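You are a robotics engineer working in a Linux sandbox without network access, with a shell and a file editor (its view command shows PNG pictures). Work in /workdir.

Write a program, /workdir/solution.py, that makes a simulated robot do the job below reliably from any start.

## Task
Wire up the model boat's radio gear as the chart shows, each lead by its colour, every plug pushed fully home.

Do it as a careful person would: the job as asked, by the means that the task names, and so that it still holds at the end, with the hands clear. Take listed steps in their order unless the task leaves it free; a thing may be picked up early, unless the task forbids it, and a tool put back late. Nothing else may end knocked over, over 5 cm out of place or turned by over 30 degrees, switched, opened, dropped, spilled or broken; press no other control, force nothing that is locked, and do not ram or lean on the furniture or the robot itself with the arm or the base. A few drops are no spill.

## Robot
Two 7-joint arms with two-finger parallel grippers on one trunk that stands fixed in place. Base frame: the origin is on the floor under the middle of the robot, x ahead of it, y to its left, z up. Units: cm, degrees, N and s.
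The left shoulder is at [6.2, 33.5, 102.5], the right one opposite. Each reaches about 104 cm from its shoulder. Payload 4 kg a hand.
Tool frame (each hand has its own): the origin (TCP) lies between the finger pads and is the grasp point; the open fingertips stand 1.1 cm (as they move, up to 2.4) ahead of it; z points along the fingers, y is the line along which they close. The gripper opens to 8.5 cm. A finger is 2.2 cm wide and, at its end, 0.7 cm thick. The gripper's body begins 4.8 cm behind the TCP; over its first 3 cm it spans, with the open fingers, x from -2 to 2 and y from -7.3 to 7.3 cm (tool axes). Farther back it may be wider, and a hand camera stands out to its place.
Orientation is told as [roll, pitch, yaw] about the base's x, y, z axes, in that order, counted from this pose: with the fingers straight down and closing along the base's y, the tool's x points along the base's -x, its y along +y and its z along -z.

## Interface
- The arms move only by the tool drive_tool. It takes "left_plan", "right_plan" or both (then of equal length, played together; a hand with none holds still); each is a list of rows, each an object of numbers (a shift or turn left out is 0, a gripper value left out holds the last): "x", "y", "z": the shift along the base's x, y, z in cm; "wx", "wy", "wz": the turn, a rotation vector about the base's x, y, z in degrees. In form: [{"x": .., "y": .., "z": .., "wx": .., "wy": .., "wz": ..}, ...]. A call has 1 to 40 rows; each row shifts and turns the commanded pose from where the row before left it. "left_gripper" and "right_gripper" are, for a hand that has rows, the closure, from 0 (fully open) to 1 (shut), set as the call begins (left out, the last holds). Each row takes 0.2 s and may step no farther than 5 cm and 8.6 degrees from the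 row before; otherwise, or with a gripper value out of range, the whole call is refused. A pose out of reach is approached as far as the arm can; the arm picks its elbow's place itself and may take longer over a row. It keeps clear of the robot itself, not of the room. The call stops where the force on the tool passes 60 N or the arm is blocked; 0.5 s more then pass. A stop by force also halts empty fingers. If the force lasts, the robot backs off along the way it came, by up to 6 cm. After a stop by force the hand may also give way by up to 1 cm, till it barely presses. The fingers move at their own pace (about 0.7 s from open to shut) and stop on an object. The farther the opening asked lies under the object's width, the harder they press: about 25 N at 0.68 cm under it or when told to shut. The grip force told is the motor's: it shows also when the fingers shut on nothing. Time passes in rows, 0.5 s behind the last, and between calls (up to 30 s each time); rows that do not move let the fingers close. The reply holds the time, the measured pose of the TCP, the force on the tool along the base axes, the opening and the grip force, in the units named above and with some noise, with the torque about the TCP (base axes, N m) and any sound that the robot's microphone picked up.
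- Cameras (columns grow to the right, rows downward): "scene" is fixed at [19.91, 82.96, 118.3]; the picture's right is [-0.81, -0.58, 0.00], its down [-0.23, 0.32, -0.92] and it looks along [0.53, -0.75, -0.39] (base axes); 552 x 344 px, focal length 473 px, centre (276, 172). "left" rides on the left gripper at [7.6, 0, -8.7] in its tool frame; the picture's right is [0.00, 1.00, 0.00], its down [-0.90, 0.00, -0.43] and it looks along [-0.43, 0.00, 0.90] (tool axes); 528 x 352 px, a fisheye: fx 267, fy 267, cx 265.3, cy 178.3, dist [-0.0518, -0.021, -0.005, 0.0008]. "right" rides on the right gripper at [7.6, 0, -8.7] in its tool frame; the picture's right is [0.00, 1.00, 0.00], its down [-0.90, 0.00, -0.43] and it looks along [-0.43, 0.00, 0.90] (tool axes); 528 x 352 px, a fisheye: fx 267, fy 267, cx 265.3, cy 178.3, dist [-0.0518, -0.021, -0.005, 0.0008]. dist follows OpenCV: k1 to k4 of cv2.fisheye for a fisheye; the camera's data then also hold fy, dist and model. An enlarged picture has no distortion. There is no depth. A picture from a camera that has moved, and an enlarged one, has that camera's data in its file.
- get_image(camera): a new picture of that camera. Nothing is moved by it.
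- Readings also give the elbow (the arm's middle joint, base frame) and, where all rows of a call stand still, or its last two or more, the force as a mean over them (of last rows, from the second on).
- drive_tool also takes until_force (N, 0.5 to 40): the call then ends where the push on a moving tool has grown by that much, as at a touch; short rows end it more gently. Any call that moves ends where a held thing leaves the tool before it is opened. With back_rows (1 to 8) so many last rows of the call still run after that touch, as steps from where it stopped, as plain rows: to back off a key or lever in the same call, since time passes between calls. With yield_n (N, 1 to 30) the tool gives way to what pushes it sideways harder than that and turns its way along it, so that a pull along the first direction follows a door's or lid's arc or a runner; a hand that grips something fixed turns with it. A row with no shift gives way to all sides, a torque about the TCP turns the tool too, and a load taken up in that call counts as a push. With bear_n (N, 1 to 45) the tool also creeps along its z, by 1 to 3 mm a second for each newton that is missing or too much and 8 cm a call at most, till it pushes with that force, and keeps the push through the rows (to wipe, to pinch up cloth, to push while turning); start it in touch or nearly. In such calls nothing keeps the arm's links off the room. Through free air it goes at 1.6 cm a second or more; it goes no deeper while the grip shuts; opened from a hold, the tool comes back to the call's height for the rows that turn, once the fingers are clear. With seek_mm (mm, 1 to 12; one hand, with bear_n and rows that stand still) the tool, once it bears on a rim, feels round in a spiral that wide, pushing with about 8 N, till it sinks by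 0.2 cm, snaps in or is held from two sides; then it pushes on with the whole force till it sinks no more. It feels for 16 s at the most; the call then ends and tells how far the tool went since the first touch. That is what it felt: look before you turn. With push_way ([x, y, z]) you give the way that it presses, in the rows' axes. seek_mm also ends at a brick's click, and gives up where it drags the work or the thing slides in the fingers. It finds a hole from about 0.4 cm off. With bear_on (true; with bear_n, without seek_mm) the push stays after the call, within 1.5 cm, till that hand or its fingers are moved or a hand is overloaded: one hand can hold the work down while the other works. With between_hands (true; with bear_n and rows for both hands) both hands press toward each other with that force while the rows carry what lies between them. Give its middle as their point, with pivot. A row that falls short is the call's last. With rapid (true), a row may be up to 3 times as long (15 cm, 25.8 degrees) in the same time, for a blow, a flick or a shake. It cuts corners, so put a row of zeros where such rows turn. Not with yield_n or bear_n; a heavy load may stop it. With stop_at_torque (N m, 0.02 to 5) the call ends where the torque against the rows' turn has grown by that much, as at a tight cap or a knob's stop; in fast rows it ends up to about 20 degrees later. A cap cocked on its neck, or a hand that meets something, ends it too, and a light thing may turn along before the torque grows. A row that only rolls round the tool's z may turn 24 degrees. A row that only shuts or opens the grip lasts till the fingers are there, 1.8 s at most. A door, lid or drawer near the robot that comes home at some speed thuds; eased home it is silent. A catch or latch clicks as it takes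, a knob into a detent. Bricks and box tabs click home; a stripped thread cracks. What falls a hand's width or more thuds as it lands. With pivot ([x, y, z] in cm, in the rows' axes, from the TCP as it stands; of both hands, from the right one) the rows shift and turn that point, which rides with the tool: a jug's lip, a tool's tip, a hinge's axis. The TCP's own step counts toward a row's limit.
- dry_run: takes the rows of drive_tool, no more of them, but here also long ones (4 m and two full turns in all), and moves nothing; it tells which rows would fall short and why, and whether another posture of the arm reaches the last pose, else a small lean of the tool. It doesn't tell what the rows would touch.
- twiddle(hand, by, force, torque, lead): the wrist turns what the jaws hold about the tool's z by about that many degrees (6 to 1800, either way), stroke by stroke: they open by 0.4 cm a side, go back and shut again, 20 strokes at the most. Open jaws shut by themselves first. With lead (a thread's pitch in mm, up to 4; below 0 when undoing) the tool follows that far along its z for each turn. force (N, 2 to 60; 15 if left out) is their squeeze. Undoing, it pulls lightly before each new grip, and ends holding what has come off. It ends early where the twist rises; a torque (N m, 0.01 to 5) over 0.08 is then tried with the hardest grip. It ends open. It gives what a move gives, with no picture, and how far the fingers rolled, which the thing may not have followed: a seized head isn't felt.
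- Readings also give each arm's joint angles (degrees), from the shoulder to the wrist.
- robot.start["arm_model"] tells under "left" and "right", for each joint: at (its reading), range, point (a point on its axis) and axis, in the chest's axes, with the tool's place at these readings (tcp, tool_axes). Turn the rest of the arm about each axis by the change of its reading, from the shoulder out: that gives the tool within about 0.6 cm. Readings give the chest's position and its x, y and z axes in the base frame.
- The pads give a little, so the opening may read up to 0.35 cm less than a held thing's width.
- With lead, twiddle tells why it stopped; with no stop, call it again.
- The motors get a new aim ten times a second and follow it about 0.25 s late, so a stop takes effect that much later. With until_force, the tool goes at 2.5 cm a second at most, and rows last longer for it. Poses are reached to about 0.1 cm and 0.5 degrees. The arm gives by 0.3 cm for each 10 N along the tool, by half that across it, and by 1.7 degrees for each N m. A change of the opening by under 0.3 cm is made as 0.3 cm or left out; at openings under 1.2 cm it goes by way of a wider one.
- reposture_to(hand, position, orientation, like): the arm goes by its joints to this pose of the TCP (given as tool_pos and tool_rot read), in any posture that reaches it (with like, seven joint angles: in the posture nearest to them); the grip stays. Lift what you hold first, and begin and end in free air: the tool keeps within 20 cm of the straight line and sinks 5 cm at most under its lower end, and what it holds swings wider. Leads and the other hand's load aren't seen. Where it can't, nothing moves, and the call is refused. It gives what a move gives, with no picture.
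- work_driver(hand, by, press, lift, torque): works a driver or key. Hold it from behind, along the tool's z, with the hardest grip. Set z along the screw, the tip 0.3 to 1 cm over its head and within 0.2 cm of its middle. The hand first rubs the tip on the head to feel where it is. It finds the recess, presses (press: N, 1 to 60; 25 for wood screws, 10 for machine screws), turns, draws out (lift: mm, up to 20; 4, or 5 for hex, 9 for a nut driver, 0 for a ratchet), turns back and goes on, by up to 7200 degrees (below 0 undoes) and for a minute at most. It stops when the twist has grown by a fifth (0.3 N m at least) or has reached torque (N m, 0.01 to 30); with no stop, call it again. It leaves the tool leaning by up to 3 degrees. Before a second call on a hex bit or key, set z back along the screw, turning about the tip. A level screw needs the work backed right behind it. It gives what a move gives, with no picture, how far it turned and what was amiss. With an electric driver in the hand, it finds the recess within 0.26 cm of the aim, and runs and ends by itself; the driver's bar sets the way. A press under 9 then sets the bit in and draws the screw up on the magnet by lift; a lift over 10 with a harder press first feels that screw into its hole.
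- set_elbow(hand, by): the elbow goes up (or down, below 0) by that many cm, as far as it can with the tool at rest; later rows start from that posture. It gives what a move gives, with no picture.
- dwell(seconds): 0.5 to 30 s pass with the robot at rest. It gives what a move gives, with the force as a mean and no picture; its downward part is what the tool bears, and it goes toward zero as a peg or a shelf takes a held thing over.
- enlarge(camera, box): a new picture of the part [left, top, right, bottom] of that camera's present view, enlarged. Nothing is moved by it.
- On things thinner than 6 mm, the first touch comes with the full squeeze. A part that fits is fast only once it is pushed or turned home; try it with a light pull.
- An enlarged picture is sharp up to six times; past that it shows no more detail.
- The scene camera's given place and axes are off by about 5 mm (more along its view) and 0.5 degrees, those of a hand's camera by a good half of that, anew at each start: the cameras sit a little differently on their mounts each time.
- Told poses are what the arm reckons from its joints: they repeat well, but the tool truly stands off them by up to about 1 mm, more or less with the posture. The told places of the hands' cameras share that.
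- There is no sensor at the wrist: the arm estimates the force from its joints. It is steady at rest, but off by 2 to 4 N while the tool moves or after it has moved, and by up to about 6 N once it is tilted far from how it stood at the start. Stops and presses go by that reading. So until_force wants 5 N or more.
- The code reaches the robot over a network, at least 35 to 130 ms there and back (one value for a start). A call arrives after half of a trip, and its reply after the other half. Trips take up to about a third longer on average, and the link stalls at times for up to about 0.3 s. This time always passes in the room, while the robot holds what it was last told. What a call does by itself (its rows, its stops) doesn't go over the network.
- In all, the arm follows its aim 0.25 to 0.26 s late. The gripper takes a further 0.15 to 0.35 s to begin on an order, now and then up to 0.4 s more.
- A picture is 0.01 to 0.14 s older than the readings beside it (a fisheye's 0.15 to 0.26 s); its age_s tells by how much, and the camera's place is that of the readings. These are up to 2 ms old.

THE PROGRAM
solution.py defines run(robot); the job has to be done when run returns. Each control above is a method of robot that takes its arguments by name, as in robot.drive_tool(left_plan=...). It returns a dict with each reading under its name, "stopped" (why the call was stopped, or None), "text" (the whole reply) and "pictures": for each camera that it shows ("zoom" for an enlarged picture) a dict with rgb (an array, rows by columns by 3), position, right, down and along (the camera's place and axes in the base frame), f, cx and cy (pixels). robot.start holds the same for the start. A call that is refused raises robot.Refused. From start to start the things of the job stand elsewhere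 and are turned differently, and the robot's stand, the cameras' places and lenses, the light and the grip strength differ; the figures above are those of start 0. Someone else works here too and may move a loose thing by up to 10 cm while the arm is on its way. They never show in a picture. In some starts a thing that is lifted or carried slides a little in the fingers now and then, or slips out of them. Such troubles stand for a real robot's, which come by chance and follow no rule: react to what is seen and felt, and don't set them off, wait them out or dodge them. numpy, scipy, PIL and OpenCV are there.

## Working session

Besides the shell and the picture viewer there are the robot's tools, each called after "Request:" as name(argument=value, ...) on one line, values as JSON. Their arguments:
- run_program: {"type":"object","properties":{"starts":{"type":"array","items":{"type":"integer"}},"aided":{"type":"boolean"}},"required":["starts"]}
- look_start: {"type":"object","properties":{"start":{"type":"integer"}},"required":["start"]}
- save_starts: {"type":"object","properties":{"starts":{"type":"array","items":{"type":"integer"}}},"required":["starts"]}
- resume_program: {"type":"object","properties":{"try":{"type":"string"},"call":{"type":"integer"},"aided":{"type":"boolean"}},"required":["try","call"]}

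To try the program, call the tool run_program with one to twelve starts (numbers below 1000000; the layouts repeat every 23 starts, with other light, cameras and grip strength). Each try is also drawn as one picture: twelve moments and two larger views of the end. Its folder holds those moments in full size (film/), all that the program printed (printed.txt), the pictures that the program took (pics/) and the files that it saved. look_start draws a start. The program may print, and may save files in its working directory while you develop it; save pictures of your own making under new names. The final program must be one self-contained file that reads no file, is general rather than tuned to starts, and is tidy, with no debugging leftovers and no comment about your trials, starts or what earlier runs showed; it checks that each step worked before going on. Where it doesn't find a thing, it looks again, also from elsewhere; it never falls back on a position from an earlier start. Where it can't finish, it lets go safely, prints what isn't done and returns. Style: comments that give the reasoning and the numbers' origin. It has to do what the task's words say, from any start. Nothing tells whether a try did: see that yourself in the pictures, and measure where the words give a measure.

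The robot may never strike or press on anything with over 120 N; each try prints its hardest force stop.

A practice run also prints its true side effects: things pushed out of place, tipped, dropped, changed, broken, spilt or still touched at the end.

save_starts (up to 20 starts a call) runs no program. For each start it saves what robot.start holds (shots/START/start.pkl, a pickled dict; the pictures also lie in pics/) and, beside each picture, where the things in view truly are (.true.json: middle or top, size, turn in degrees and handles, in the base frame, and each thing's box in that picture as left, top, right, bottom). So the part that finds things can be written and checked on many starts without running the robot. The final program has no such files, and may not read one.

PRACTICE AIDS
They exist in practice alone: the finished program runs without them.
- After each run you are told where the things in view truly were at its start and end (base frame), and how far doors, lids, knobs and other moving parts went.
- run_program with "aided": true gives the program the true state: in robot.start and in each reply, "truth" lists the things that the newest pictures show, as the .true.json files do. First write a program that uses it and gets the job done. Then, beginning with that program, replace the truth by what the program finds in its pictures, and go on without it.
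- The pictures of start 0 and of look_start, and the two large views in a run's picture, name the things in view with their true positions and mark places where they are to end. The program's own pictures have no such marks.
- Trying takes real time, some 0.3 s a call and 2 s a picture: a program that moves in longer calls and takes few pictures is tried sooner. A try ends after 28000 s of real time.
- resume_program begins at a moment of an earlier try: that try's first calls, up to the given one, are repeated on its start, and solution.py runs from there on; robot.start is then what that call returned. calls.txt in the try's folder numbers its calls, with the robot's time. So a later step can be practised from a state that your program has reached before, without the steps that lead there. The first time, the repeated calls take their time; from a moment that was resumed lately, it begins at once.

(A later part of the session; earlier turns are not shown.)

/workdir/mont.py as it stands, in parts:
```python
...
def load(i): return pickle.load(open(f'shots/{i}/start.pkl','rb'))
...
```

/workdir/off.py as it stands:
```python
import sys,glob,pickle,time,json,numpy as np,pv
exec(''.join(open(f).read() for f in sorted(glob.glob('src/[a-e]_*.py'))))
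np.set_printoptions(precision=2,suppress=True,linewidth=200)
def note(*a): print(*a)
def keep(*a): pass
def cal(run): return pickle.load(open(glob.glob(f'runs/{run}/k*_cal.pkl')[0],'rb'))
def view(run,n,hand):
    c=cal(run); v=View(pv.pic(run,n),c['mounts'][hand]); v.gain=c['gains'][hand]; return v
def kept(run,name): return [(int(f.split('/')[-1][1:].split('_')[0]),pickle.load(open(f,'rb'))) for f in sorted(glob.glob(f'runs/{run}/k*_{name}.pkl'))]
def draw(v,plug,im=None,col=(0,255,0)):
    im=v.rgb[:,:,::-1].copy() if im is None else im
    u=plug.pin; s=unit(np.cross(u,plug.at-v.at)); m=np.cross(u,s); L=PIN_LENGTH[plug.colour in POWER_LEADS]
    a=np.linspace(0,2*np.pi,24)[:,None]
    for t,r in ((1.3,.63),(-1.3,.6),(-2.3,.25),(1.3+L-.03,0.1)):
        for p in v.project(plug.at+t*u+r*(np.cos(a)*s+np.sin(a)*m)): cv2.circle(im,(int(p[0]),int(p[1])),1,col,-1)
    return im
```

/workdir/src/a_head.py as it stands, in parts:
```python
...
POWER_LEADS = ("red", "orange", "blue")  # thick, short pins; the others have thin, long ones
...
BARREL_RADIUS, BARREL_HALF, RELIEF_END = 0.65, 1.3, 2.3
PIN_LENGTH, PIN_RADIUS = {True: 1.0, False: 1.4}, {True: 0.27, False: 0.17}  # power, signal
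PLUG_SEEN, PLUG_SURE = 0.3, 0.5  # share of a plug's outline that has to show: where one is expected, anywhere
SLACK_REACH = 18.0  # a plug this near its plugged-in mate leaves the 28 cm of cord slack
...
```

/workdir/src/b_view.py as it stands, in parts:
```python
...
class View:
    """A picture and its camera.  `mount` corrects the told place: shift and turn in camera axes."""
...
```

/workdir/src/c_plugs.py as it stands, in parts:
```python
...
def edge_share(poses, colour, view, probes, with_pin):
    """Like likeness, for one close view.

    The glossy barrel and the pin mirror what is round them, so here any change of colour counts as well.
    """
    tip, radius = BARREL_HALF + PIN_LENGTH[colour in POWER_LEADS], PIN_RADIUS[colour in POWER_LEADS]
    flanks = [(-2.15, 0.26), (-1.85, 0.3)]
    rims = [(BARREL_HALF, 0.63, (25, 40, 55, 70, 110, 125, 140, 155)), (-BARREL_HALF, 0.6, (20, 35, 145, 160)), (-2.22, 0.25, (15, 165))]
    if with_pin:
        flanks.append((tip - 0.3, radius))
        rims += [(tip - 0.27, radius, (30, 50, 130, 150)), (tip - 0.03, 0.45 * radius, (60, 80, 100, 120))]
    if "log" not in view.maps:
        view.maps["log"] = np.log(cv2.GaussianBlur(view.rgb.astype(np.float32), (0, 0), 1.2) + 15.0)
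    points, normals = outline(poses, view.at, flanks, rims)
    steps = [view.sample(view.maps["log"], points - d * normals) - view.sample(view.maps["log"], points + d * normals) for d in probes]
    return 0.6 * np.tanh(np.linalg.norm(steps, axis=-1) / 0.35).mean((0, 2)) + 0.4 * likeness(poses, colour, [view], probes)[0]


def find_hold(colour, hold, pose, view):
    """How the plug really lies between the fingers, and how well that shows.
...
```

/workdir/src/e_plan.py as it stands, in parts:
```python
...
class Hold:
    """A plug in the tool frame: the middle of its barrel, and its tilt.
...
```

```bash
cd /workdir; python3 - <<'E'
def sub(f,a,b):
    s=open(f).read(); assert s.count(a)==1,(f,a,s.count(a)); open(f,'w').write(s.replace(a,b))
sub('src/c_plugs.py','''    tip, radius = BARREL_HALF + PIN_LENGTH[colour in POWER_LEADS], PIN_RADIUS[colour in POWER_LEADS]
    flanks = [(-2.15, 0.26), (-1.85, 0.3)]
    rims = [(BARREL_HALF, 0.63, (25, 40, 55, 70, 110, 125, 140, 155)), (-BARREL_HALF, 0.6, (20, 35, 145, 160)), (-2.22, 0.25, (15, 165))]
    if with_pin:
        flanks.append((tip - 0.3, radius))
        rims += [(tip - 0.27, radius, (30, 50, 130, 150)), (tip - 0.03, 0.45 * radius, (60, 80, 100, 120))]
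''','''    flanks = [(-2.2, 0.26), (-1.85, 0.31)]
    rims = [(BARREL_HALF, 0.63, (25, 40, 55, 70, 110, 125, 140, 155)), (-1.33, 0.61, (20, 35, 50, 130, 145, 160))]
    if with_pin:
        shoulder, tip = PIN_RIMS[colour in POWER_LEADS]
        flanks.append(shoulder)
        rims += [(*shoulder, (30, 50, 130, 150)), (*tip, (60, 80, 100, 120))]
''')
sub('src/a_head.py','''PIN_LENGTH, PIN_RADIUS = {True: 1.0, False: 1.4}, {True: 0.27, False: 0.17}  # power, signal
''','''PIN_LENGTH = {True: 1.0, False: 1.4}  # power, signal
PIN_RIMS = {True: ((2.14, 0.27), (2.27, 0.2)), False: ((2.57, 0.16), (2.77, 0.05))}  # place and radius where its taper begins and ends
''')
E
cat > v/hc5.py <<'E'
import sys,re; sys.path.insert(0,'.')
from off import *
R={True:[],False:[]}
for r,n,c,a,t,p,d in pickle.load(open('v/holds.pkl','rb')):
    v=View.__new__(View); v.__dict__=d
    s,sc=find_hold(c,Hold(a,t+5),p,v); R[c in POWER_LEADS].append((*(s.at-a),s.tilt-t,sc))
for k in R: print(k,np.mean(R[k],0),np.std(R[k],0),np.array(R[k])[:,3].round(1))
E
python3 v/hc5.py
```

```text
True [-0.02  0.05 -0.07 -1.18  0.82] [0.09 0.08 0.03 1.09 0.06] [-1.7  0.4 -1.4 -0.2 -1.6 -1.2 -2.7  0.3 -0.7 -1.  -1.2 -2.8 -2.2 -1.4  0.   0.7 -1.7 -0.2 -0.9 -0.8 -0.3 -1.4 -2.6 -3.8]
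False [-0.06  0.02 -0.02  0.75  0.82] [0.04 0.1  0.03 1.61 0.05] [ 0.4  2.8 -0.9  0.2  1.4  1.2  0.3 -0.3  2.4 -0.4  0.9  0.2  0.6  5.8 -1.6  0.7 -0.6  0.4]
```

```bash
cd /workdir; python3 pv.py 4 330 012_start0 792 795 856 858 455 472 688 733 012_start3 269 339 447 644; grep -E "^\[(856|792|453|68[0-8]|63[0-9])\]" runs/012_start0/log.txt | cut -c1-170
```

```text
[453]    yellow 0.90[71.1 -7.9  0.2 75.  -1.7]
[453]    white 0.56[ 68.8  -3.4   9.1 296.5  58.9] 0.47[ 68.3 -11.2   2.2 271.  -42.2] 0.46[ 70.7  -3.7   0.1 109.4  -1.5] 0.36[ 64.  -17.4   1.6  85.8  75.3] 0.33[ 66.9 
[453]   option left [71.13 -7.93 74.74 75.03 -1.7 ] None clutter 0.08
[453]   option right [71.13 -7.93 74.74 75.03 -1.7 ] (0, array([-0.35,  0.  ,  1.89])) clutter 0.08
[453] CONNECT yellow CONTROLLER SIGNAL right
[633]    blue 0.70[ 69.8  28.5   1.1 106.3   3.1]
[633]    white 0.99[77.3  9.1  0.9 17.2 -2.5] 0.49[ 69.3  23.8   7.  281.7  16.9] 0.47[ 69.   23.3   8.9 283.4  34.1] 0.43[ 68.9  21.2   6.6 222.9  74.3] 0.40[ 67.6  10. 
[639]    blue 0.47[ 69.8  28.4   1.  285.3 -19.1]
[639]    white 0.46[ 64.8  29.8   7.7 341.5 -69.2] 0.44[ 67.2  29.1   2.6 416.6 -77.5] 0.38[ 64.2  29.9   8.8 283.   75.8] 0.35[61.5 30.1  1.6  6.2 62.9]
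[681]    white 0.49[62.4 41.3  9.3 10.9 29.7] 0.47[63.4 41.3  2.6 45.8 78.5] 0.43[ 69.1  42.5   8.3 150.8 -76.2] 0.39[63.9 34.4  4.3 75.8 39.3] 0.35[ 68.1  51.6   7.  178
[688]    blue 0.32[ 92.2 -38.    0.4 241.2  67.2]
[688]    yellow 0.70[71.2 -7.8  0.2 75.7  1.7]
[688]    white 0.65[ 92.4 -37.2   2.6 114.4  27. ] 0.54[ 92.7 -34.5   1.1 253.5  44.6] 0.37[ 69.9 -10.3   1.3  47.3  70.6] 0.33[ 58.6 -40.1   9.   59.3  35.4] 0.33[ 53.3 
[688] SETBACK no loose blue plug is to be seen
[792]    white 1.00[ 73.7   8.9   0.9 258.3  -1.6] 0.37[68.9 13.   6.7 32.1 34.2] 0.37[ 68.6   8.6   2.3 219.  -72.9]
[792]   option left [ 73.68   8.89  75.03 258.25  -1.57] (-4, array([-0.35,  0.35,  1.59])) clutter 0.0
[792]   option right [ 73.68   8.89  75.03 258.25  -1.57] (18, array([-0.33,  0.  ,  2.02])) clutter 0.0
[792] CONNECT white MAST LIGHT IN right
[856]    yellow 0.55[ 71.1  -8.    0.1 435.6 -19. ]
[856]    white 0.99[ 71.5 -17.6   0.3  33.8  -2.6] 0.56[ 64.5 -16.2   4.5 161.5  51.4] 0.49[ 68.3 -11.6   1.5 297.9  64.6] 0.47[ 63.1 -17.2   1.5 168.9  41.3] 0.37[ 69.1 
[856]   option left [ 71.53 -17.62  74.76  33.83  -2.57] None clutter 0.0
[856]   option right [ 71.53 -17.62  74.76  33.83  -2.57] (0, array([-0.35,  0.  ,  1.9 ])) clutter 0.0
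[856] CONNECT white MAST LIGHT IN right
```

View /workdir/v/a.png

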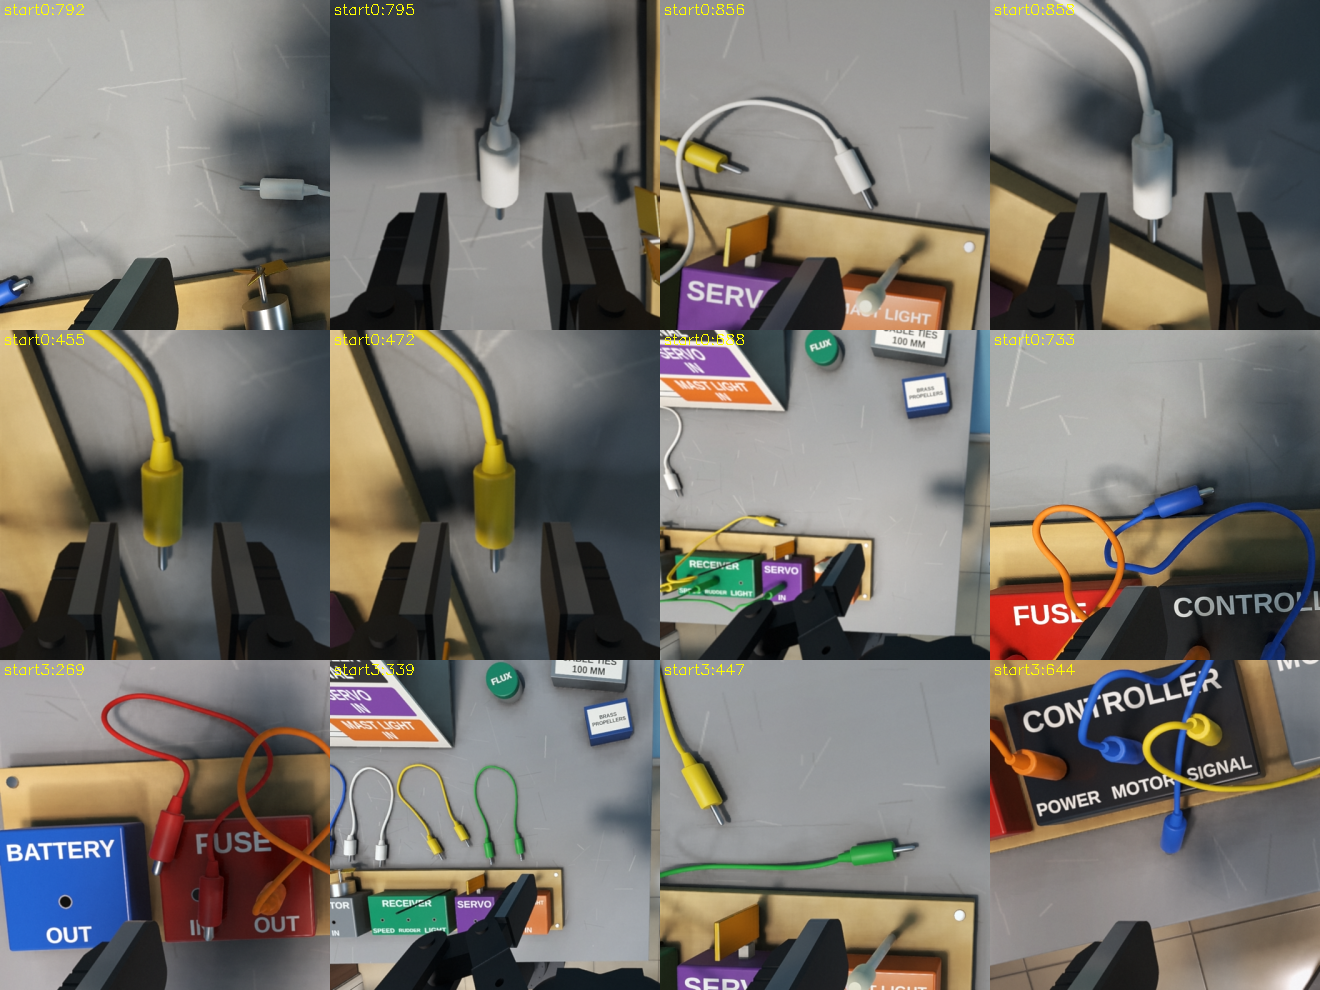

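```bash
cd /workdir && wc -l src/*.py && cat src/a_head.py src/d_arms.py
```

```text
  139 src/a_head.py
  196 src/b_view.py
  256 src/c_plugs.py
  161 src/d_arms.py
   35 src/dbg.py
  163 src/e_plan.py
  390 src/f_job.py
   18 src/t_cal.py
   58 src/t_exp.py
   14 src/t_run.py
 1430 total
"""Wire the model boat's radio gear: six leads, twelve plugs, twelve upright sockets.

The plugs lie flat and the sockets face up.  A hand therefore takes a plug from
above, with its camera on the cord's side, and swings forward by a right angle: the
pin then points down and the camera sees pin and socket between the fingers.

Units: cm, degrees, N.  Places are in the base frame unless said otherwise.
"""
import cv2
import numpy as np
from scipy.optimize import least_squares
from scipy.spatial import cKDTree
from scipy.spatial.transform import Rotation

# ---------------------------------------------------------------- the gear

# The wiring chart, row by row.
CHART = {
    "red": ("BATTERY OUT", "FUSE IN"),
    "orange": ("FUSE OUT", "CONTROLLER POWER"),
    "blue": ("CONTROLLER MOTOR", "MOTOR IN"),
    "yellow": ("RECEIVER SPEED", "CONTROLLER SIGNAL"),
    "green": ("RECEIVER RUDDER", "SERVO IN"),
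    "white": ("RECEIVER LIGHT", "MAST LIGHT IN"),
}
POWER_LEADS = ("red", "orange", "blue")  # thick, short pins; the others have thin, long ones

# Hue of each coloured lead and how far it may stray, in degrees.  Orange and yellow are narrow
# because the board's wood (40) lies between them.
HUES = {"red": (1, 9), "orange": (25, 8), "yellow": (51, 7), "green": (128, 14), "blue": (221, 14)}
# A plug, measured in close pictures: a barrel, with a strain relief behind it and a pin before it.
BARREL_RADIUS, BARREL_HALF, RELIEF_END = 0.65, 1.3, 2.3
PIN_LENGTH = {True: 1.0, False: 1.4}  # power, signal
PIN_RIMS = {True: ((2.14, 0.27), (2.27, 0.2)), False: ((2.57, 0.16), (2.77, 0.05))}  # place and radius where its taper begins and ends
PLUG_SEEN, PLUG_SURE = 0.3, 0.5  # share of a plug's outline that has to show: where one is expected, anywhere
SLACK_REACH = 18.0  # a plug this near its plugged-in mate leaves the 28 cm of cord slack
TOUCH = 7.0  # the force reading is off by up to 4 N in motion
PUSHES = (21.0, 27.0)  # a power plug snaps home at about 20 N; the barrel slides in the fingers at about 29

# The board's own frame has its origin on the table under MOTOR IN, y along the row of
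# sockets toward the battery and x toward the back.  Its measures are triangulated from
# close pictures.  Sockets: y, height.
SOCKETS = {
    "BATTERY OUT": (34.35, 4.3), "FUSE IN": (26.9, 3.8), "FUSE OUT": (22.5, 3.8),
    "CONTROLLER POWER": (16.2, 3.8), "CONTROLLER MOTOR": (11.8, 3.8),
    "CONTROLLER SIGNAL": (7.4, 3.8), "MOTOR IN": (0.0, 4.3), "RECEIVER SPEED": (-7.5, 3.5),
    "RECEIVER RUDDER": (-11.9, 3.5), "RECEIVER LIGHT": (-16.3, 3.5),
    "SERVO IN": (-23.6, 4.1), "MAST LIGHT IN": (-32.1, 3.8),
}
LEAD_OF = {socket: colour for colour, pair in CHART.items() for socket in pair}
# Modules: middle y, half width, height, hue (None for the black and the grey one).
MODULES = [(34.35, 3.2, 4.3, 221), (24.7, 4.3, 3.8, 2), (11.8, 6.5, 3.8, None), (0.0, 3.2, 4.3, None),
           (-11.9, 6.5, 3.5, 150), (-23.6, 3.2, 4.1, 275), (-32.1, 3.2, 3.8, 22)]
MODULE_X = (-2.8, 4.2)
# All that stands on the table here, as boxes: x from, to, y from, to, height.
FIXTURES = [(*MODULE_X, y - half, y + half, top) for y, half, top, _ in MODULES] + [
    (-3.3, 7.8, -36.6, 38.8, 1.1),    # the board itself
    (3.6, 8.4, -1.8, 1.8, 5.0),       # motor and propeller
    (4.2, 5.0, -17.7, -16.9, 10.0),   # aerial
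    (3.6, 7.6, -24.4, -22.8, 5.4),    # rudder
    (4.5, 6.1, -32.9, -31.3, 8.6)]    # mast lamp
CHART_FOOT, CHART_HALF, CHART_SLOPE = 29.3, 22.0, 1.73  # it leans back by 30 degrees
HOLE_RADIUS = {True: 0.325, False: 0.235}  # to the bright ring; power, signal

# ---------------------------------------------------------------- the hand

HANDS = ("left", "right")
SIDE = {"left": 1, "right": -1}
UP = np.array([0.0, 0.0, 1.0])
CAMERA_AT = np.array([7.6, 0.0, -8.7])  # tool frame
CAMERA_ALONG = np.array([-0.22, 0.0, 0.975])  # to the middle of the picture's part above the fingers
# Parts of a hand's picture: all above the fingers, a plug just ahead of them, a plug in them.
WIDE_BOX, CLOSE_BOX, HAND_BOX = [145, 0, 385, 240], [185, 110, 345, 270], [205, 175, 325, 295]
FINGERTIP, PAD_HALF = 2.4, 1.1  # the nearly shut fingers' end ahead of the TCP, and half their width
WRIST_TO_TCP = 31.0  # from the arm model
ARM_LENGTH = 72.8    # shoulder to wrist is 73.5 when stretched; keep a little bend
ARM_FOLDED = 25.2    # shoulder to wrist with the elbow at its end
YAW_RANGE = 168.0    # about the arm's bearing; the last joint ends at 175
APPROACH_GAP, CAGE_GAP = 2.5, 1.7
GRIP_BEHIND = 0.35   # the pads' middle behind the barrel's: leaves 0.5 cm of it free below them
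DEEPEST = 0.9        # the fingertips go no farther than this past a plug's axis
CARRY_HEIGHT = 13.3  # over the table: the pin clears the aerial
# Tilts of the fingers toward the pin, in order of choice.  With less than 6 degrees the wrist would
# come too low at the socket, with more than 22 the pads hardly reach the barrel's middle.  The other
# tilts only serve to fetch a plug nearer.
TILTS = (12, 15, 10, 18, 0, -4, -8, -12, -16, -20, -24, -28, -32, 24, 30)
GOOD_TILT = (6, 22)
SWIVEL_LEAN = 47.0
HANG_HEIGHT, HANG_OFFSET = 33.0, 7.0
BUMP = 14.0


def unit(v):
    return v / np.linalg.norm(v, axis=-1, keepdims=True)


def wrap(angle):
    return (angle + 180.0) % 360.0 - 180.0


def heading(angle):
    """Level unit vector(s) at this angle from the x axis."""
    a = np.radians(angle)
    return np.stack([np.cos(a), np.sin(a), np.zeros_like(a)], -1)


def bearing(v):
    return np.degrees(np.arctan2(v[..., 1], v[..., 0]))


def ramp(x, low, high):
    return np.clip((x - low) / (high - low), 0.0, 1.0)


def lattice(*axes):
    """All combinations of these values, one to a row."""
    return np.stack(np.meshgrid(*axes), -1).reshape(-1, len(axes))


def tool_axes(yaw, lean):
    """Tool axes (columns) with the jaws closing level.

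    At lean 0 the fingers point down and the camera stands out toward `yaw`;
    at lean 90 the fingers point toward `yaw` and the camera is on top.
    """
    ahead, a = heading(yaw), np.radians(lean)
    x = np.cos(a) * ahead + np.sin(a) * UP
    z = np.sin(a) * ahead - np.cos(a) * UP
    return np.stack([x, np.cross(z, x), z], 1)


def closure(gap):
    """Gripper value for an opening: it reads 8.5 at 0, 0.77 at 0.9, and is linear between."""
    return float(np.interp(gap, [0.0, 0.77, 1.68, 4.27, 8.5], [1.0, 0.9, 0.8, 0.5, 0.0]))


class Setback(Exception):
    """A step did not work out; the job goes on from a fresh look."""



# ---------------------------------------------------------------- moving

class Arms:
    """The robot's controls, with the latest readings.

    A pose is (TCP, yaw, lean), see tool_axes.  Yaw is not wrapped: it counts from the posture
    in which the last joint is in the middle of its range, so a move never winds it past its end.
    """

    def __init__(self, robot):
        self.robot = robot
        self.reading = dict(robot.start)
        self.mounts = dict.fromkeys(HANDS, np.zeros(6))
        self.gains = dict.fromkeys(HANDS, np.ones(3, np.float32))
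        self.heard = []
        self.shoulder, self.yaw = {}, {}
        chest, chest_axes = np.array(self.reading["chest position"]), np.array(self.reading["chest axes"])
        for hand in HANDS:
            model = robot.start["arm_model"][hand]
            self.shoulder[hand] = chest + np.array(model["point"][1]) @ chest_axes
            # With the fingers down the last joint's axis is upright, and it adds to the yaw.
            self.yaw[hand] = model["at"][6] * np.sign(model["axis"][6][2])
            self.yaw[hand] = self.pose(hand)[1]
        self.first = {h: (View(robot.start["pictures"][h]), self.tcp(h), self.axes(h)) for h in HANDS}

    def call(self, control, **arguments):
        try:
            reply = getattr(self.robot, control)(**arguments)
        except self.robot.Refused as refusal:
            raise Setback(f"{control} was refused: {refusal}")
        self.reading.update(reply)
        self.heard += [line[6:].strip() for line in reply["text"].splitlines() if line.startswith("heard:")]
        for hand in HANDS:
            self.yaw[hand] = self.pose(hand)[1]
        trace(control, arguments, reply)  #DBG
        return reply

    def tcp(self, hand):
        return np.array(self.reading[hand + "_tool_pos"], float)

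    def axes(self, hand):
        turn = Rotation.from_euler("xyz", self.reading[hand + "_tool_rot"], degrees=True)
        return turn.as_matrix() @ np.diag([-1.0, 1.0, -1.0])

    def gap(self, hand):
        return self.reading[hand + "_finger_gap"]

    def pose(self, hand):
        axes = self.axes(hand)
        yaw = self.yaw[hand] + wrap(bearing(axes[:, 1]) + 90 - self.yaw[hand])
        return self.tcp(hand), yaw, np.degrees(np.arctan2(axes[:, 2] @ heading(yaw), -axes[2, 2]))

    def outward(self, hand, point):
        """The bearing of a point from the shoulder."""
        return bearing(point - self.shoulder[hand])

    def stretch(self, hand, pose):
        """How far the wrist is from the shoulder in this pose."""
        return np.linalg.norm(pose[0] - WRIST_TO_TCP * tool_axes(*pose[1:])[:, 2] - self.shoulder[hand])

    def within_reach(self, hand, tips, axes):
        """These tool axes, tipped about the fingertips toward the shoulder if the arm is too short."""
        way, length = tips - self.shoulder[hand], WRIST_TO_TCP + FINGERTIP
        far = np.linalg.norm(way)
        widest = np.arccos(np.clip((far ** 2 + length ** 2 - ARM_LENGTH ** 2) / (2 * far * length), -1, 1))
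        excess = np.arccos(axes[:, 2] @ way / far) - widest
        return axes if excess <= 0 else Rotation.from_rotvec(excess * unit(np.cross(axes[:, 2], way))).as_matrix() @ axes

    def unfolded(self, hand, tips, yaw, lean, side):
        """This yaw, turned to that side of the arm as far as it takes to keep the elbow off its end."""
        for _ in range(40):
            if np.linalg.norm(tips - (WRIST_TO_TCP + FINGERTIP) * tool_axes(yaw, lean)[:, 2] - self.shoulder[hand]) < ARM_FOLDED:
                yaw += side
        return yaw

    def rows(self, hand, poses, step):
        """Rows through these poses, on which the fingertips go along straight lines."""
        rows = []
        last, at, axes = self.pose(hand), self.tcp(hand), self.axes(hand)
        side = 1 if poses[-1][1] + last[1] > 2 * self.outward(hand, at) else -1
        for pose in poses:
            ends = [np.r_[p[0] + FINGERTIP * tool_axes(*p[1:])[:, 2], p[1:]] for p in (last, pose)]
            span = ends[1] - ends[0]
            count = int(max(1, np.ceil(np.linalg.norm(span[:3]) / step), np.ceil(np.linalg.norm(span[3:]) / 7.0)))
            for k in range(1, count + 1):
                now = ends[0] + span * k / count
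                next_axes = self.within_reach(hand, now[:3], tool_axes(self.unfolded(hand, now[:3], *now[3:], side), now[4]))
                next_at = now[:3] - FINGERTIP * next_axes[:, 2]
                row = np.r_[next_at - at, Rotation.from_matrix(next_axes @ axes.T).as_rotvec(degrees=True)]
                parts = int(np.linalg.norm(row[3:]) / 8.5) + 1  # a row may turn by 8.6 degrees at most
                rows += [row / parts] * parts
                at, axes = next_at, next_axes
            last = pose
        return [dict(zip(("x", "y", "z", "wx", "wy", "wz"), map(float, row))) for row in rows]

    def move(self, paths, gap=None, step=3.0, **options):
        """Drive the hands along their paths ({hand: poses}); returns why it stopped, or None.

        Two still rows at the end let the hand come to rest, since a picture is up to 0.26 s old.
        """
        plans = {hand: self.rows(hand, poses, step) for hand, poses in paths.items()}
        length = max(map(len, plans.values())) + 2
        for first in range(0, length, 40):
            arguments = {hand + "_plan": (rows + [{}] * length)[first:min(first + 40, length)]
                         for hand, rows in plans.items()}
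            if gap is not None:
                arguments.update({hand + "_gripper": closure(gap) for hand in plans})
            stopped = self.call("drive_tool", **arguments, **options)["stopped"]
            if stopped:
                return stopped
        return None

    def go(self, hand, *poses, **options):
        """Move one hand through free air, and see that it arrived."""
        stopped = self.move({hand: poses}, **options)
        tips = [at + FINGERTIP * tool_axes(yaw, lean)[:, 2] for at, yaw, lean in (self.pose(hand), poses[-1])]
        if stopped or np.linalg.norm(tips[0] - tips[1]) > 1.0:
            raise Setback(f"the {hand} hand did not get there ({stopped or 'out of reach'})")

    def grip(self, hand, gap):
        self.call("drive_tool", **{hand + "_plan": [{}], hand + "_gripper": closure(gap)})

    def settle_posture(self, hand):
        """With the fingers down in free air: get the elbow up and neither shoulder nor wrist flipped.

        From any other posture the swing to the sockets runs a joint into its end.
        """
        joints = self.reading[hand + "_joint angles"]
        if joints[1] < 0 or abs(joints[2]) > 110 or abs(joints[4]) > 100 or joints[5] < 0:
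            self.call("reposture_to", hand=hand, position=self.reading[hand + "_tool_pos"],
                      orientation=self.reading[hand + "_tool_rot"],
                      like=[0, 30, 0, 80, 0, 70, float(np.clip(-SIDE[hand] * self.yaw[hand], -150, 150))])

    def picture(self, hand, box=None):
        reply = self.call("get_image", camera=hand) if box is None else self.call("enlarge", camera=hand, box=box)
        view = View(reply["pictures"][hand if box is None else "zoom"], self.mounts[hand])
        view.gain = self.gains[hand]
        return view

    def picture_of(self, hand, spot, half):
        """An enlarged picture that shows about `half` to each side of `spot`."""
        view, at, axes = self.first[hand]
        spot = at + axes @ ((spot - self.tcp(hand)) @ self.axes(hand))  # as if the hand were still there
        size = min(view.focal[0] * np.arctan(half / np.linalg.norm(spot - view.at)), 170)
        middle = np.clip(view.project(spot), size + 1, np.array(view.rgb.shape[1::-1]) - size - 1)
        return self.picture(hand, [int(v) for v in (*(middle - size), *(middle + size))])


def looking_at(target, distance, yaw, lean):
    """The pose from which a hand's camera has `target` in the middle of what the fingers leave free."""
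    return target - tool_axes(yaw, lean) @ (CAMERA_AT + distance * CAMERA_ALONG), yaw, lean


def raised(pose, by):
    return pose[0] + by * UP, pose[1], pose[2]


def drawn_back(pose, by):
    return pose[0] - by * tool_axes(*pose[1:])[:, 2], pose[1], pose[2]
```

```bash
cd /workdir && cat src/e_plan.py src/dbg.py src/t_run.py
```

```text
# ---------------------------------------------------------------- planning

def hand_points(gap):
    """Points all over the hand, in the tool frame, with the jaws open this far."""
    points = []
    for z in np.arange(FINGERTIP, -8.0, -0.7):
        width = np.interp(z, [-6.7, -2.0, 0.0, 1.4, FINGERTIP], [7.2, gap / 2 + 3.6, gap / 2 + 1.4, gap / 2 + 1.1, gap / 2 + 0.7])
        half = PAD_HALF if z > -1.4 else 2.0
        points += [(x, sign * y, z) for x in (-half, 0, half) for sign in (-1, 1)
                   for y in np.linspace(gap / 2, width, int(width - gap / 2) + 2)]
    points += [(*(4.0 * heading(a)[:2]), z) for a in np.arange(0.0, 360, 24) for z in np.arange(-8.0, -32, -2)]
    for x, z in (((6, 9.4), (-8.2, -11.6)), ((3.5, 7.3), (-14, -17)), ((-6, -3), (-8.3, -12))):  # camera and housings
        points += [(a, b, c) for a in np.linspace(*x, 3) for b in (-2.2, -1.1, 0, 1.1, 2.2) for c in np.linspace(*z, 3)]
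    return np.array(points)


OPEN_HAND, SHUT_HAND = hand_points(APPROACH_GAP), hand_points(2 * BARREL_RADIUS)


class Hold:
    """A plug in the tool frame: the middle of its barrel, and its tilt.

    At tilt 0 the plug lies square to the fingers; above 0 they lean toward the pin.
    """

    def __init__(self, at, tilt):
        self.at, self.tilt = np.array(at, float), tilt
        self.pin = np.array([-np.cos(np.radians(tilt)), 0.0, np.sin(np.radians(tilt))])

    def pose(self, at, yaw, pitch):
        """The hand's pose that has the plug's middle at `at`."""
        return at - tool_axes(yaw, pitch - self.tilt) @ self.at, yaw, pitch - self.tilt

    def on_tip(self, colour, tip, yaw, lean):
        """The hand's pose that has the pin's tip at `tip`."""
        return tip - tool_axes(yaw, lean) @ (self.at + (BARREL_HALF + PIN_LENGTH[colour in POWER_LEADS]) * self.pin), yaw, lean

    def plug(self, colour, pose):
        return Plug(colour, [*(pose[0] + tool_axes(*pose[1:]) @ self.at), pose[1], pose[2] + self.tilt])

    @staticmethod
    def of(plug, pose):
        """The hold that closing the jaws in this pose gives: they centre and align the plug."""
        return Hold((plug.at - pose[0]) @ tool_axes(*pose[1:]) * [1, 0, 1], plug.pitch - pose[2])

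    def swivelled(self, tilt):
        """The hold after the plug has turned about the pads' middle."""
        ahead = self.at[0] / self.pin[0]
        return Hold(self.at + ahead * (Hold(self.at, tilt).pin - self.pin), tilt)

    def free_barrel(self):
        """How much of the barrel stands out below the fingers when the pin points down."""
        return BARREL_HALF - (np.array([-PAD_HALF, 0, FINGERTIP]) - self.at) @ self.pin

    def is_good(self):
        """Fit for plugging in: tilted well, enough barrel in the pads, and the pads clear of the module."""
        return GOOD_TILT[0] <= self.tilt <= GOOD_TILT[1] and 0.2 < self.free_barrel() < 1.1 and self.at[2] < FINGERTIP


class Planner:
    """Chooses grasps, places to set a plug down, and the way to hold it over a socket."""

    def __init__(self, arms, board, filled):
        self.arms, self.board, self.filled = arms, board, filled
        self.loose = []  # the plugs last seen lying about

    def boxes(self, but=None):
        """All plugs except `but`, as boxes like the fixtures."""
        boxes = [(-0.65, 0.65, y - 0.65, y + 0.65, top + BARREL_HALF + RELIEF_END) for y, top in map(SOCKETS.get, self.filled)]
        return boxes + [(x - 0.55, x + 0.55, y - 0.55, y + 0.55, z + BARREL_RADIUS) for plug in self.loose if plug is not but
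                        for t in (-0.8, 0, 0.8) for x, y, z in [self.board.to_board(plug.at + t * plug.pin)]]

    def room(self, pose, but=None, points=OPEN_HAND):
        """The least distance of the open hand from anything but the table, on its last 5 cm to this pose."""
        axes = tool_axes(*pose[1:])
        points = np.concatenate([pose[0] + 0.35 * UP + points @ axes.T - by * axes[:, 2] for by in (0.0, 2.3, 5.0)])
        return self.board.clearance(points[points[:, 2] < self.board.table + 26], self.boxes(but)).min()

    def hold(self, plug, tilt, aside=0.0):
        """The deepest hold at this tilt that what the plug lies on allows."""
        lean = np.radians(plug.pitch - tilt)
        height = plug.at[2] + GRIP_BEHIND * np.sin(np.radians(plug.pitch)) - self.board.floor(plug.at) - 0.04
        beyond = np.clip((height - PAD_HALF * abs(np.sin(lean))) / max(np.cos(lean), 0.3), 0.0, DEEPEST)
        return Hold(np.array([0.0, aside, FINGERTIP - beyond]) + GRIP_BEHIND * Hold(np.zeros(3), tilt).pin, tilt)

    def grasp(self, hand, plug, hold):
        """The hand's pose for this hold, with the yaw inside the last joint's range."""
        outward = self.arms.outward(hand, plug.at)
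        return hold.pose(plug.at, outward + np.clip(wrap(plug.yaw - outward), -YAW_RANGE, YAW_RANGE), plug.pitch)

    def best_hold(self, hand, plug, tilts=TILTS):
        """The first of these tilts that the hand can take, if need be with one finger close by; or None."""
        for tilt in tilts:
            for aside in (0.0, -0.35, 0.35):
                hold = self.hold(plug, tilt, aside)
                pose = self.grasp(hand, plug, hold)
                if abs(pose[2]) < 50 and self.arms.stretch(hand, pose) < ARM_LENGTH - 0.2 and self.room(pose, plug) > 0.15:
                    return hold
        return None

    def wall(self, hand, colour, hold, socket):
        """Where on a module's back face to swivel a plug: the place for its pin's tip, and the hand's yaw."""
        places = []
        for middle, half, top, _ in MODULES:
            for y in np.arange(middle - half + 0.8, middle + half - 0.7, 0.8):
                tip = self.board.to_base([MODULE_X[1], y, top - 0.8])
                for yaw in (-20, -10, 0, 10, 20):
                    places.append((abs(y - SOCKETS[socket][0]) + 0.1 * abs(yaw - 0.6 * self.arms.outward(hand, tip)), tip, yaw))
        best = np.inf, None, None
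        for cost, tip, yaw in sorted(places, key=lambda place: place[0]):
            if cost > best[0]:
                break
            room = min(self.room(raised(h.on_tip(colour, tip, yaw, SWIVEL_LEAN), by), points=SHUT_HAND)
                       for h in (hold, hold.swivelled(TILTS[0] + 5)) for by in (-0.35, 3.0))
            cost += 12 * max(0.0, 0.9 - room)
            if cost < best[0] and room > 0.2:
                best = cost, tip, yaw
        if best[1] is None:
            raise Setback("there is no room to turn the plug in the fingers")
        return best[1:]

    def landing(self, sockets, cords):
        """A place for a lead's far plug: in the open, and within a slack cord's length of these points."""
        places = self.board.to_base(lattice(np.arange(14.0, 20.1), np.arange(-46.0, 47.0), 0.0))
        far = np.max([np.linalg.norm((places - s)[:, :2], axis=1) for s in sockets], axis=0)
        reach = np.min([np.linalg.norm(places - s, axis=1) for s in self.arms.shoulder.values()], axis=0)
        cost = (2 * np.maximum(0, far - SLACK_REACH - 2) + np.maximum(0, reach - 82) - np.minimum(cords.query(places[:, :2])[0], 8.0)
                + 0.3 * np.abs(self.board.to_board(places)[:, 0] - 17) + 0.1 * far)
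        return places[cost.argmin()]

    def open_place(self, plug, centre, cords):
        """The plug as it should lie in the open: a slack cord's length behind `centre`, its tail toward that."""
        def cost(laid):
            others = [np.linalg.norm(p.at - laid.at) for p in self.loose if p is not plug]
            return (0.3 * np.linalg.norm(laid.at - plug.at) + 5 * max(0.0, 4.5 - min(others + [9.0])) + 25 * clutter(laid, cords, True)
                    + 2 * max(0.0, min(np.linalg.norm(laid.at - s) for s in self.arms.shoulder.values()) - 82))

        return min((Plug(plug.colour, [*(centre + SLACK_REACH * heading(angle))[:2], self.board.table + BARREL_RADIUS, angle + 180, 0.0])
                    for angle in np.arange(-40.0, 41.0, 5.0)), key=cost)

    def socket_yaw(self, hand, socket, hold):
        """From which side to hold the plug over a socket: clear of its neighbours, the elbow not folded up."""
        top = self.board.socket(socket)

        def cost(yaw):
            seated = hold.pose(top + BARREL_HALF * UP, yaw, 90.0)
            folded = max(0.0, ARM_FOLDED + 2.5 - self.arms.stretch(hand, raised(seated, 7.0)))
            x, y, z = self.board.to_board(seated[0] + OPEN_HAND @ tool_axes(*seated[1:]).T).T
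            beside = min([9.0] + [np.hypot(x, y - SOCKETS[s][0]).min() - BARREL_RADIUS for s in self.filled if s != socket])
            return 10 * folded + 60 * max(0.0, 0.7 - beside) + 0.2 * abs(yaw - 0.6 * self.arms.outward(hand, top))

        return min(self.board.yaw + np.arange(-28.0, 29.0, 4.0), key=cost)


def clutter(plug, cords, with_middle=False):
    """Share of the patches where the fingertips come down (and where the plug is to lie) that a cord crosses."""
    offsets = lattice([-0.6, 0.35, 1.3], [-1.9, -1.3, 1.3, 1.9])
    if with_middle:
        offsets = np.r_[offsets, lattice(np.linspace(-2.4, 2.0, 6), [0.0])]
    spots = plug.at + offsets[:, :1] * heading(plug.yaw) + offsets[:, 1:] * heading(plug.yaw + 90)
    return np.mean(cords.query(spots[:, :2])[0] < 0.33)

# ======================================================================= development only
import pickle as _pickle, time as _time
_LOG = open("log.txt", "w")
_N = [0]
_T0 = _time.time()
np.set_printoptions(precision=2, suppress=True, linewidth=220)
def note(*a):
    print(f"[{_N[0]}]", *a, file=_LOG, flush=True)
def keep(name, obj):
    _pickle.dump(obj, open(f"k{_N[0]:03d}_{name}.pkl", "wb"))
def trace(control, arguments, reply):
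    _N[0] += 1
    if reply.get("truth") is not None: _TRUTH[0] = reply["truth"]
    if control in ("get_image", "enlarge"):
        return
    if control == "dwell": print(f"  <{_N[0]}> dwell", file=_LOG)
    for h in HANDS:
        if h + "_plan" in arguments or arguments.get("hand") == h:
            extra = [l for l in reply["text"].splitlines() if l.startswith(("heard", "the "))]
            print(f"  <{_N[0]}> {reply['clock']} {control[:5]} {h[0]} n={len(arguments.get(h + '_plan', []))}", reply[h + "_tool_pos"], reply[h + "_tool_rot"], "F", reply[h + "_force"], "g", reply[h + "_finger_gap"], reply[h + "_finger_force"],
                  "J", [int(j) for j in reply[h + "_joint angles"]], "el", int(reply[h + "_elbow"][2]), (reply["stopped"] or "")[:90], extra or "", file=_LOG, flush=True)
_TRUTH = [[]]
def truth_of(colour):
    t = _TRUTH[0]
    t = t.get("things", t) if isinstance(t, dict) else t
    return [(x["centre"], x.get("yaw"), x.get("tilt")) for x in t if x["name"] == colour + " plug"]
def truth_hold(colour, pose):
    axes = tool_axes(*pose[1:]); out = ""
    for c, yaw, tilt in truth_of(colour):
        if np.linalg.norm(c - pose[0]) < 4 and tilt is not None:
            t = 90 - tilt; pitch = min((t, -t, 180 - t), key=lambda p: abs(p - pose[2] - 3))
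            h = Hold((np.array(c) - pose[0]) @ axes, pitch - pose[2])
            out += f"TRUE {h.at + (0.1 if colour not in POWER_LEADS else 0) * 0 * h.pin} {h.tilt:.1f}"
    return out
def run(robot):
    job = Job(robot)
    job.get_bearings()
    for colour in ("orange", "red", "green", "yellow", "blue", "white"):
        for attempt in range(5):
            if all(s in job.filled for s in CHART[colour]):
                break
            try:
                job.connect(colour, 0.2 if attempt < 3 else 1)
            except Setback as e:
                note("SETBACK", e)
                job.recover()
    job.park(HANDS)
    print(len(job.filled), round(job.arms.reading["clock"]), round(_time.time() - _T0))
```

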